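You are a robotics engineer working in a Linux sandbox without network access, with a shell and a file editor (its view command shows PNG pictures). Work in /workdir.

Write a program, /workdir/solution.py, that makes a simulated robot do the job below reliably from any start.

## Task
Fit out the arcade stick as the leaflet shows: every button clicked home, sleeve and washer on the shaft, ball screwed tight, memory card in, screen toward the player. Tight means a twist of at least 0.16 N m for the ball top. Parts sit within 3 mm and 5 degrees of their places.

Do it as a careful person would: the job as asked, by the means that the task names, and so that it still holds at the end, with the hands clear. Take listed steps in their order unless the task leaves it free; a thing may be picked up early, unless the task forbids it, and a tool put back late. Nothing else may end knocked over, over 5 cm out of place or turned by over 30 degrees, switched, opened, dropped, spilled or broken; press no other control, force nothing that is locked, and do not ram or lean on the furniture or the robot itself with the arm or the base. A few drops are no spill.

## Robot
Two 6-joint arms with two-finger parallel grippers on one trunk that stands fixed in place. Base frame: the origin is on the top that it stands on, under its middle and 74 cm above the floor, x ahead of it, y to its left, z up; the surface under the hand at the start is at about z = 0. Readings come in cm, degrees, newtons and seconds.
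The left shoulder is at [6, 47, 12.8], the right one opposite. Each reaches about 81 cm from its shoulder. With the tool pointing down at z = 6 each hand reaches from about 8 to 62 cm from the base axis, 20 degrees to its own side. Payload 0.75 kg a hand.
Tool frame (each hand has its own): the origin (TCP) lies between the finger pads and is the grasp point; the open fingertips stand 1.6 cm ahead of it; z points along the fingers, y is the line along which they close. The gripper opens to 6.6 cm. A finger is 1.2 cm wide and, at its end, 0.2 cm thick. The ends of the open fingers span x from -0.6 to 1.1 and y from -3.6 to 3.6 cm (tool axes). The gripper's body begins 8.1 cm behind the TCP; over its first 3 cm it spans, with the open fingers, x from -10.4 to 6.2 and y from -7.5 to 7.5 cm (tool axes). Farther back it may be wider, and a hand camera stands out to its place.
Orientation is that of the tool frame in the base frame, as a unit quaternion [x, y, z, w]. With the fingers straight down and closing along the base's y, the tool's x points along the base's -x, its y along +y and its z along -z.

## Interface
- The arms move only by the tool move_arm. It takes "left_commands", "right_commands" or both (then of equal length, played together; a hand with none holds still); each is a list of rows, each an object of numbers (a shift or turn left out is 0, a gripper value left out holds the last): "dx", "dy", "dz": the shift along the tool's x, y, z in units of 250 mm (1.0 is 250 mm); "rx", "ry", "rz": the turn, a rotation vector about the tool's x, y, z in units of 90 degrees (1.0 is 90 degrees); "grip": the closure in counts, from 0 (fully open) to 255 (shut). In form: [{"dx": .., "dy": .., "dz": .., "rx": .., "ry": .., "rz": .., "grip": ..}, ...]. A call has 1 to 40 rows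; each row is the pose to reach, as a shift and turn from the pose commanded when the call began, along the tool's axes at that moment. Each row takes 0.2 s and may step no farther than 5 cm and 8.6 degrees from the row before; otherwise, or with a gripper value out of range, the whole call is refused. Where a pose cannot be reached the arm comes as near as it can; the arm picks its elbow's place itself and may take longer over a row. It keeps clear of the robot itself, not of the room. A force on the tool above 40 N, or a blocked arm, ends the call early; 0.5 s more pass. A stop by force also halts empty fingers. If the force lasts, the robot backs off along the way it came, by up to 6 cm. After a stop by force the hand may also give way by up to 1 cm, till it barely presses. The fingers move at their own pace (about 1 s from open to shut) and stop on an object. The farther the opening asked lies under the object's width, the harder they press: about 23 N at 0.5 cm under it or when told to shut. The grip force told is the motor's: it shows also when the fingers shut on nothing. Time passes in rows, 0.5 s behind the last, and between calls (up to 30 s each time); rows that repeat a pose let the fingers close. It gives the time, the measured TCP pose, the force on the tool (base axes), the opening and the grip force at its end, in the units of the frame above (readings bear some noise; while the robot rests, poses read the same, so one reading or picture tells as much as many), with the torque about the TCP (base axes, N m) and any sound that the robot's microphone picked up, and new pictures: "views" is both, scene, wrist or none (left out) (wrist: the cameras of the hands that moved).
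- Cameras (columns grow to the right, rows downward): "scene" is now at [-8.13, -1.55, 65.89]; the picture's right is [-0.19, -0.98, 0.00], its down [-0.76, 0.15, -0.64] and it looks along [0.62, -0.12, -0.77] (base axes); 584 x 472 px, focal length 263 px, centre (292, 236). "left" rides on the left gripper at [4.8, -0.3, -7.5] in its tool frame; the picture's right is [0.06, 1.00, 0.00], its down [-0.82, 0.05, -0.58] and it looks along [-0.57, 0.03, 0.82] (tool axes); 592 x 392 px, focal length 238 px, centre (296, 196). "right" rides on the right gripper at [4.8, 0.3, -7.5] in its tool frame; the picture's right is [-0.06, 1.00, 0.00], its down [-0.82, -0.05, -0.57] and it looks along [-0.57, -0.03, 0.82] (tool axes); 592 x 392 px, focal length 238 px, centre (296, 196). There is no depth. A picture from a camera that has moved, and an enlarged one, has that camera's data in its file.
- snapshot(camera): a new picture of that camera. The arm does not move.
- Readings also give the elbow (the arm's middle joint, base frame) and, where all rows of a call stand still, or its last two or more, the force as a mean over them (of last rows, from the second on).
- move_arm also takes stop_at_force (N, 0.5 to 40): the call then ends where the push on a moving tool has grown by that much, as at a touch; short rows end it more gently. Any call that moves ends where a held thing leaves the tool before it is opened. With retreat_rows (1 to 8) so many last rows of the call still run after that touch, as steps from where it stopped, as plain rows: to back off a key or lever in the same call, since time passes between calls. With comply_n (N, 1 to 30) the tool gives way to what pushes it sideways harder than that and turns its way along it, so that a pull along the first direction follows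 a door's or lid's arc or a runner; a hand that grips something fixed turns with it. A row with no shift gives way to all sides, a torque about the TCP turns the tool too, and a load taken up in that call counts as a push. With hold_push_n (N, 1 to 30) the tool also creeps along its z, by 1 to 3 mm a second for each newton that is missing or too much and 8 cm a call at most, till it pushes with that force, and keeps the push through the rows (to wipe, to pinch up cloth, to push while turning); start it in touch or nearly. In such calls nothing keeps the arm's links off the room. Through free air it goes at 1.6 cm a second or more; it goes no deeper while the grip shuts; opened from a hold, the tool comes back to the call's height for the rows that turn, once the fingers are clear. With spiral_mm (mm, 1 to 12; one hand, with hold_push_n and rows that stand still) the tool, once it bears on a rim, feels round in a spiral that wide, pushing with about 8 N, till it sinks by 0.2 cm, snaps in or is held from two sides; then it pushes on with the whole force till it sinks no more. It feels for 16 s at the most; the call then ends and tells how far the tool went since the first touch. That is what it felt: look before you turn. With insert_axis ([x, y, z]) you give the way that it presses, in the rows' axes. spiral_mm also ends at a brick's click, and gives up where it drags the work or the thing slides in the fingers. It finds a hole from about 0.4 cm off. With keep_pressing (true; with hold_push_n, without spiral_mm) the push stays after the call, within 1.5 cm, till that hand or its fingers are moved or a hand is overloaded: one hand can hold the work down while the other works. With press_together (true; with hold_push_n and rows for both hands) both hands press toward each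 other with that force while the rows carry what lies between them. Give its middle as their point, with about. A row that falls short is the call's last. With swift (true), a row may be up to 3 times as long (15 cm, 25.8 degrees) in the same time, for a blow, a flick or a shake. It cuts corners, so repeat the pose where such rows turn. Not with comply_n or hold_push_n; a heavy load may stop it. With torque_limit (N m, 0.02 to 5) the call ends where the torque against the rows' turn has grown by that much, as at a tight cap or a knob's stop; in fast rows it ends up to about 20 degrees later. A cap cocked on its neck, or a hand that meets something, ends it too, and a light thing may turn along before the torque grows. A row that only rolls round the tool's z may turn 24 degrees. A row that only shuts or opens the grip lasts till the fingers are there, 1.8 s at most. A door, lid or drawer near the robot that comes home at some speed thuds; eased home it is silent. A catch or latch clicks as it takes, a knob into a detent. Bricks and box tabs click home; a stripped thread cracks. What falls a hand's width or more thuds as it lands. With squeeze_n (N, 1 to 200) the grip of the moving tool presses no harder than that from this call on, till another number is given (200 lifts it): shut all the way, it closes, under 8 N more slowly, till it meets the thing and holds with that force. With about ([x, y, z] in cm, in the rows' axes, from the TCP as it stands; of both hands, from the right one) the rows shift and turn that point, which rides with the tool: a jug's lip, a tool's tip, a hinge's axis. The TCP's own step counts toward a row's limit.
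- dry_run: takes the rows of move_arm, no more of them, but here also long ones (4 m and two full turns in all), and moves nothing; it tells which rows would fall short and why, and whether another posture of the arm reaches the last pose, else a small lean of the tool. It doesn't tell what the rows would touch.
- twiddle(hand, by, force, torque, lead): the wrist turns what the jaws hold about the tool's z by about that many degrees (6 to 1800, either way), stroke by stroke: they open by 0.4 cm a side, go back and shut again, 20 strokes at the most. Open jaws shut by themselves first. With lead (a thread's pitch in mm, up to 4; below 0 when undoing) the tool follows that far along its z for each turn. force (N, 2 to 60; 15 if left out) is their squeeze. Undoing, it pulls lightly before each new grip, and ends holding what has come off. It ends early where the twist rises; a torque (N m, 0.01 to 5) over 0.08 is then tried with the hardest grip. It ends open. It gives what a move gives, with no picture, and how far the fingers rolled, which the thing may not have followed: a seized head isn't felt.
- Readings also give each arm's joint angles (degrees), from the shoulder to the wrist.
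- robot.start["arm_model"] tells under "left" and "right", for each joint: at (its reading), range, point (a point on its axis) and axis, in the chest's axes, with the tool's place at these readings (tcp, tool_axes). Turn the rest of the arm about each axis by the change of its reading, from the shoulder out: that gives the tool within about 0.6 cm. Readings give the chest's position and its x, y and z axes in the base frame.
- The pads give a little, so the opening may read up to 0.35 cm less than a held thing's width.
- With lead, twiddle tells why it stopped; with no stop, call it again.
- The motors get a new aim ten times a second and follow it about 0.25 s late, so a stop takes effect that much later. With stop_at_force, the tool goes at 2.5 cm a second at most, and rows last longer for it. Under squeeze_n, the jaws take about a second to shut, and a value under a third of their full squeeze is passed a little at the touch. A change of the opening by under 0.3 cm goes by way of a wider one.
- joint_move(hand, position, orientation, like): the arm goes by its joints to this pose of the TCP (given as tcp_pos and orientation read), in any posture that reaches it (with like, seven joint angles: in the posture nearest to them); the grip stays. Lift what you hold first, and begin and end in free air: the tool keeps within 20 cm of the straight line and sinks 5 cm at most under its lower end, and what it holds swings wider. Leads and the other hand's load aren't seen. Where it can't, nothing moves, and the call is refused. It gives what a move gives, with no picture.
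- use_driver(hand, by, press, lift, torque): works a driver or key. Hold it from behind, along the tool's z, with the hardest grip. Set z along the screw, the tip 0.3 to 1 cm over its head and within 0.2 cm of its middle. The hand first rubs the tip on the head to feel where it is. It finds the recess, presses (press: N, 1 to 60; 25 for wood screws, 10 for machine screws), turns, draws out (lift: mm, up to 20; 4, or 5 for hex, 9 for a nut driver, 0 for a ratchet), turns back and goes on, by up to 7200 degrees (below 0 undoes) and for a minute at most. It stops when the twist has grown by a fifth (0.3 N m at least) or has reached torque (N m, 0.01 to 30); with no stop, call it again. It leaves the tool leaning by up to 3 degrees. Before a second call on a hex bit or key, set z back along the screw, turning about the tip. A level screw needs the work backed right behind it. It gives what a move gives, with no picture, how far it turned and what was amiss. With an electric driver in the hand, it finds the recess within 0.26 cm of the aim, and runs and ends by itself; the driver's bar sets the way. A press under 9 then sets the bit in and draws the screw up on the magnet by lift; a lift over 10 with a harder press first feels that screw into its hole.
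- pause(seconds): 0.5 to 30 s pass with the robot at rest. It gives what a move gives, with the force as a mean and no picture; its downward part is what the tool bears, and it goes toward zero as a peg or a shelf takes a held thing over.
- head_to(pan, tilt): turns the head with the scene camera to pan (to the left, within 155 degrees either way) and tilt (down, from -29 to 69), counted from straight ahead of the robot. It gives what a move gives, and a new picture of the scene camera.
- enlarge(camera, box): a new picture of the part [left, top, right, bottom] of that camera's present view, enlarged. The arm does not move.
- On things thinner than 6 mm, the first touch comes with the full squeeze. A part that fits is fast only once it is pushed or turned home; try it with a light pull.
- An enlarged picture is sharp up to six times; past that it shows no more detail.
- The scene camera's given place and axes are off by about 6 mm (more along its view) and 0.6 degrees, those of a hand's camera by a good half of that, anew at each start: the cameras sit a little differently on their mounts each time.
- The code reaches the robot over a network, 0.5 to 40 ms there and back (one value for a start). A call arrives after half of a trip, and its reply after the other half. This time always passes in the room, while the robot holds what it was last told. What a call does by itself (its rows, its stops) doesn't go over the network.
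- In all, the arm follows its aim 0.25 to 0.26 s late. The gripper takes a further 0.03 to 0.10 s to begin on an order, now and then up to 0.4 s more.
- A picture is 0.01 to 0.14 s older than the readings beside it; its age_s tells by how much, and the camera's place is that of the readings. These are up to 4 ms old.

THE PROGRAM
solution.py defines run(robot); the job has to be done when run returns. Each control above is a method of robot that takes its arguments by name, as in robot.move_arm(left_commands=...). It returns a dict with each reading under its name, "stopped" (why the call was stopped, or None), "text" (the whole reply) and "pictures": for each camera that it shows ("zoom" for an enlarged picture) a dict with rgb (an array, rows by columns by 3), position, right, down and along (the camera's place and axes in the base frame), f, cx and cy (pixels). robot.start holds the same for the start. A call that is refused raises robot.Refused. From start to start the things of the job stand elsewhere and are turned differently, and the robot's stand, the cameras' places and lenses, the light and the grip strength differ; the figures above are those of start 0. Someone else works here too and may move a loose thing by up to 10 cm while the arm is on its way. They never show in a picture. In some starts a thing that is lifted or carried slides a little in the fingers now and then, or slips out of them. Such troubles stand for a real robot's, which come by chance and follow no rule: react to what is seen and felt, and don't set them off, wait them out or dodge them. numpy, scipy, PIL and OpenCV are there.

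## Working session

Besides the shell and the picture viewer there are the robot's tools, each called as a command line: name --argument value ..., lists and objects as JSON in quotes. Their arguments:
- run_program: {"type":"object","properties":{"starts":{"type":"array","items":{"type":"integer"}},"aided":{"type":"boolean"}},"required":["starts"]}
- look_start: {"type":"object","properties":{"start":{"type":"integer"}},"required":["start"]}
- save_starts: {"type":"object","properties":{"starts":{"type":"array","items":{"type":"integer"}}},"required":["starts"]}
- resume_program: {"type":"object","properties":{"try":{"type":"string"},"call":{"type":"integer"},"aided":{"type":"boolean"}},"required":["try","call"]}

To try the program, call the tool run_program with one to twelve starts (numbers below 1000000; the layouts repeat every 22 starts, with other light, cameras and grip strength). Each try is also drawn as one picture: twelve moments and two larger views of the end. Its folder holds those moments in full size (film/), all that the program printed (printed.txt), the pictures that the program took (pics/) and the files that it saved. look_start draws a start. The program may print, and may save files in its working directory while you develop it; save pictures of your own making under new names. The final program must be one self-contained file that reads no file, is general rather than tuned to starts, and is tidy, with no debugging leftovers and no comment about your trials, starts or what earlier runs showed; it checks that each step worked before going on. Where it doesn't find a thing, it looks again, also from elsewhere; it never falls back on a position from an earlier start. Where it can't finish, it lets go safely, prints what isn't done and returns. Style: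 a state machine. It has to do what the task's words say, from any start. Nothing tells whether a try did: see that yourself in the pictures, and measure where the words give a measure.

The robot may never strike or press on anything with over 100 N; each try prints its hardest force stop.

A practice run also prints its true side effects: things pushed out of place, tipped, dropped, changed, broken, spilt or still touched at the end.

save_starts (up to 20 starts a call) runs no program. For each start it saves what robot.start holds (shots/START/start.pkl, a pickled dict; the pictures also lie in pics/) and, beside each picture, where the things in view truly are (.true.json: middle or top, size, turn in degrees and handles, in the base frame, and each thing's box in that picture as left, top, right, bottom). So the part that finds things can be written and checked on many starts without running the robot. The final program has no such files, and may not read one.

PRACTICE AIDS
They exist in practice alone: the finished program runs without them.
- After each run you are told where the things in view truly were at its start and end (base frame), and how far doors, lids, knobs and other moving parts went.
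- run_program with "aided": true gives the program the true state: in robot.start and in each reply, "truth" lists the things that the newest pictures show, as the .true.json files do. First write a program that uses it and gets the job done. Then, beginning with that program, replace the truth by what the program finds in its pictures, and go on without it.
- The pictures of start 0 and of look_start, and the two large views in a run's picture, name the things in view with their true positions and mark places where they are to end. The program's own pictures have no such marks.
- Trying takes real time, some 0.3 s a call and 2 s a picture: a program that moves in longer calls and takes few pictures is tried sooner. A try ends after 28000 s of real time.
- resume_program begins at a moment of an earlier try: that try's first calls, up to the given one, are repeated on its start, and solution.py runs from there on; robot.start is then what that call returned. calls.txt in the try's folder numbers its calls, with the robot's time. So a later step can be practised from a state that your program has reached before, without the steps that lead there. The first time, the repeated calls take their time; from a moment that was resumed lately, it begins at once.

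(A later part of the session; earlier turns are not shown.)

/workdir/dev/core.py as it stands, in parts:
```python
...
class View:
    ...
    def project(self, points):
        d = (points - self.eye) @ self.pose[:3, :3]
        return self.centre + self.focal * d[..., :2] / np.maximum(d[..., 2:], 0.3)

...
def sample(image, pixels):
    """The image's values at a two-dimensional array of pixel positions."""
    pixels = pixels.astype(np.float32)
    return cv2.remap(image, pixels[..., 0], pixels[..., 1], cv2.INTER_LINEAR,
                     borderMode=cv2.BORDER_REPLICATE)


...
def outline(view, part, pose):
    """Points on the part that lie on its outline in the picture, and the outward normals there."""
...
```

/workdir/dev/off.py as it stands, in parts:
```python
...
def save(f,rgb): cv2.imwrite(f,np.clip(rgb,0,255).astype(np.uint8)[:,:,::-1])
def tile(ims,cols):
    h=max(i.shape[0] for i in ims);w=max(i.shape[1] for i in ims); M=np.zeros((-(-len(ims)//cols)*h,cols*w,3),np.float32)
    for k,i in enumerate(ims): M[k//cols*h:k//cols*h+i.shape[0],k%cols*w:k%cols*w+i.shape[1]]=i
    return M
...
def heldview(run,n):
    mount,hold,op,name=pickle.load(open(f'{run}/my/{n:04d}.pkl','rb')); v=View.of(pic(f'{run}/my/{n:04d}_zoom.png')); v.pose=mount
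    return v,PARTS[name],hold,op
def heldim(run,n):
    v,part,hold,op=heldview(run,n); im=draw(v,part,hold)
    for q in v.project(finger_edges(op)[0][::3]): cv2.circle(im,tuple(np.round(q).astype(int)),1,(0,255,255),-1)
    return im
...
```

View /tmp/m1.png

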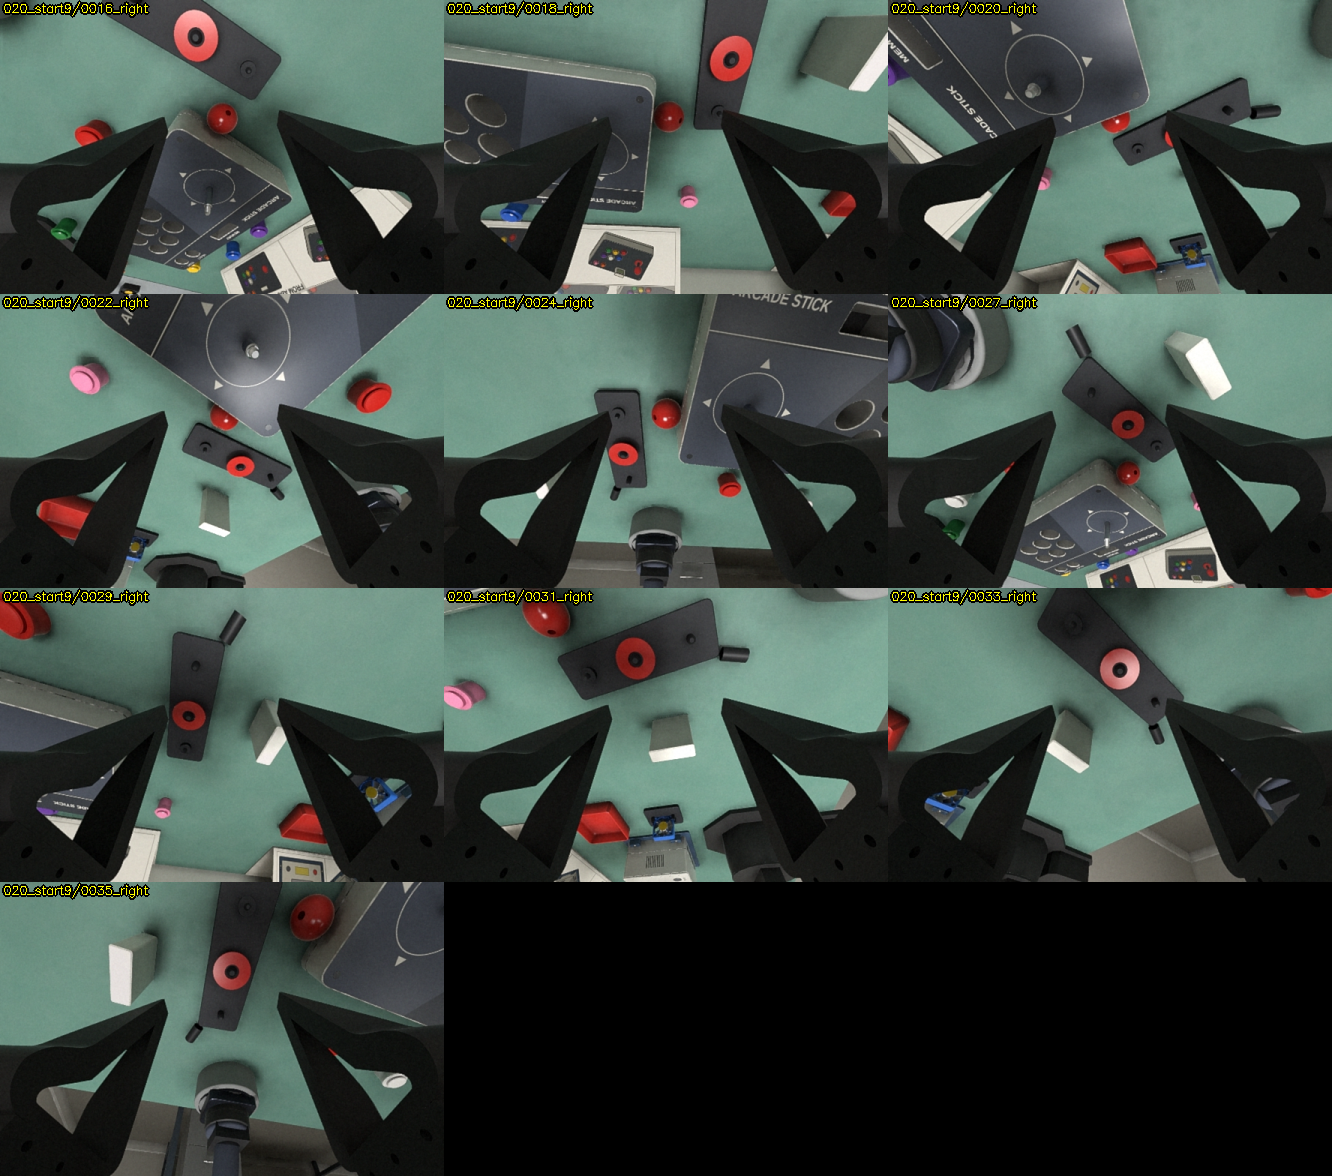

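```bash
cd /workdir && cat > /tmp/a.py <<'E'
from off import *
ims=[]
for run,n in (('runs/019_start5',26),('runs/017_start5',134)):
    v,part,hold,op=heldview(run,n); ims.append(heldim(run,n))
    pts,nr=outline(v,part,hold); t=np.arange(-12,12.1,.5); px=v.project(pts)[:,None]+nr[:,None]*t[:,None]
    pr=sample(cv2.GaussianBlur(v.rgb,(0,0),1),px); red=pr[...,0]-pr[...,1]; print(v.focal,t[1:][np.diff(red,axis=1).argmin(1)]-.25)
save('/tmp/m1.png',tile(ims,2))
E
rm -f /tmp/m?.png; ./py /tmp/a.py
```

```text
665.0 [ -4.75  -1.75  -1.25  -1.25  -0.75  -2.75  -2.75  -2.75  -1.25  -1.75  -1.75  -1.25  -0.25  -0.75  -0.75  -0.25  -0.75  -1.25  -1.25  -0.25   0.25  -0.75  -1.25  -4.25  -2.25  -2.25  -1.25  -1.75  -0.75  -1.25  -2.75
  -3.25 -11.75  -5.25  -0.75  -0.25   0.25  -0.25  -0.25   0.25  -0.75  -0.25  -0.25  -0.25   0.25  -0.75  -0.75  -0.25  -0.75  -0.25  -0.75   0.25   0.25  -0.75  -0.25  -0.25   0.25   0.25   0.25  -0.75   0.25  -0.25
  -1.75 -11.75]
665.0 [ -1.25  -0.75  -0.75  -1.25  -2.75  -2.75  -3.75  -3.25  -2.25  -1.25  -1.25  -0.25  -0.25  -0.75  -0.75  -0.25  -0.75  -0.25  -0.25  -0.25  -0.25  -1.25  -0.75  -5.25  -1.75  -1.25  -1.25  -1.25  -0.75  -2.25  -5.75
  -3.25 -10.75  -0.75  -0.75  -0.75  -0.75  -0.25  -1.25  -0.25  -5.25  -8.25  -8.75 -11.75  -0.25   0.25   0.25   0.25  -0.25  -0.25 -10.75  -8.75  -4.75  -4.75  -0.75  -0.25  -1.25  -0.75  -2.25  -0.75  -1.25  -1.25
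  -3.25  -1.25]
```

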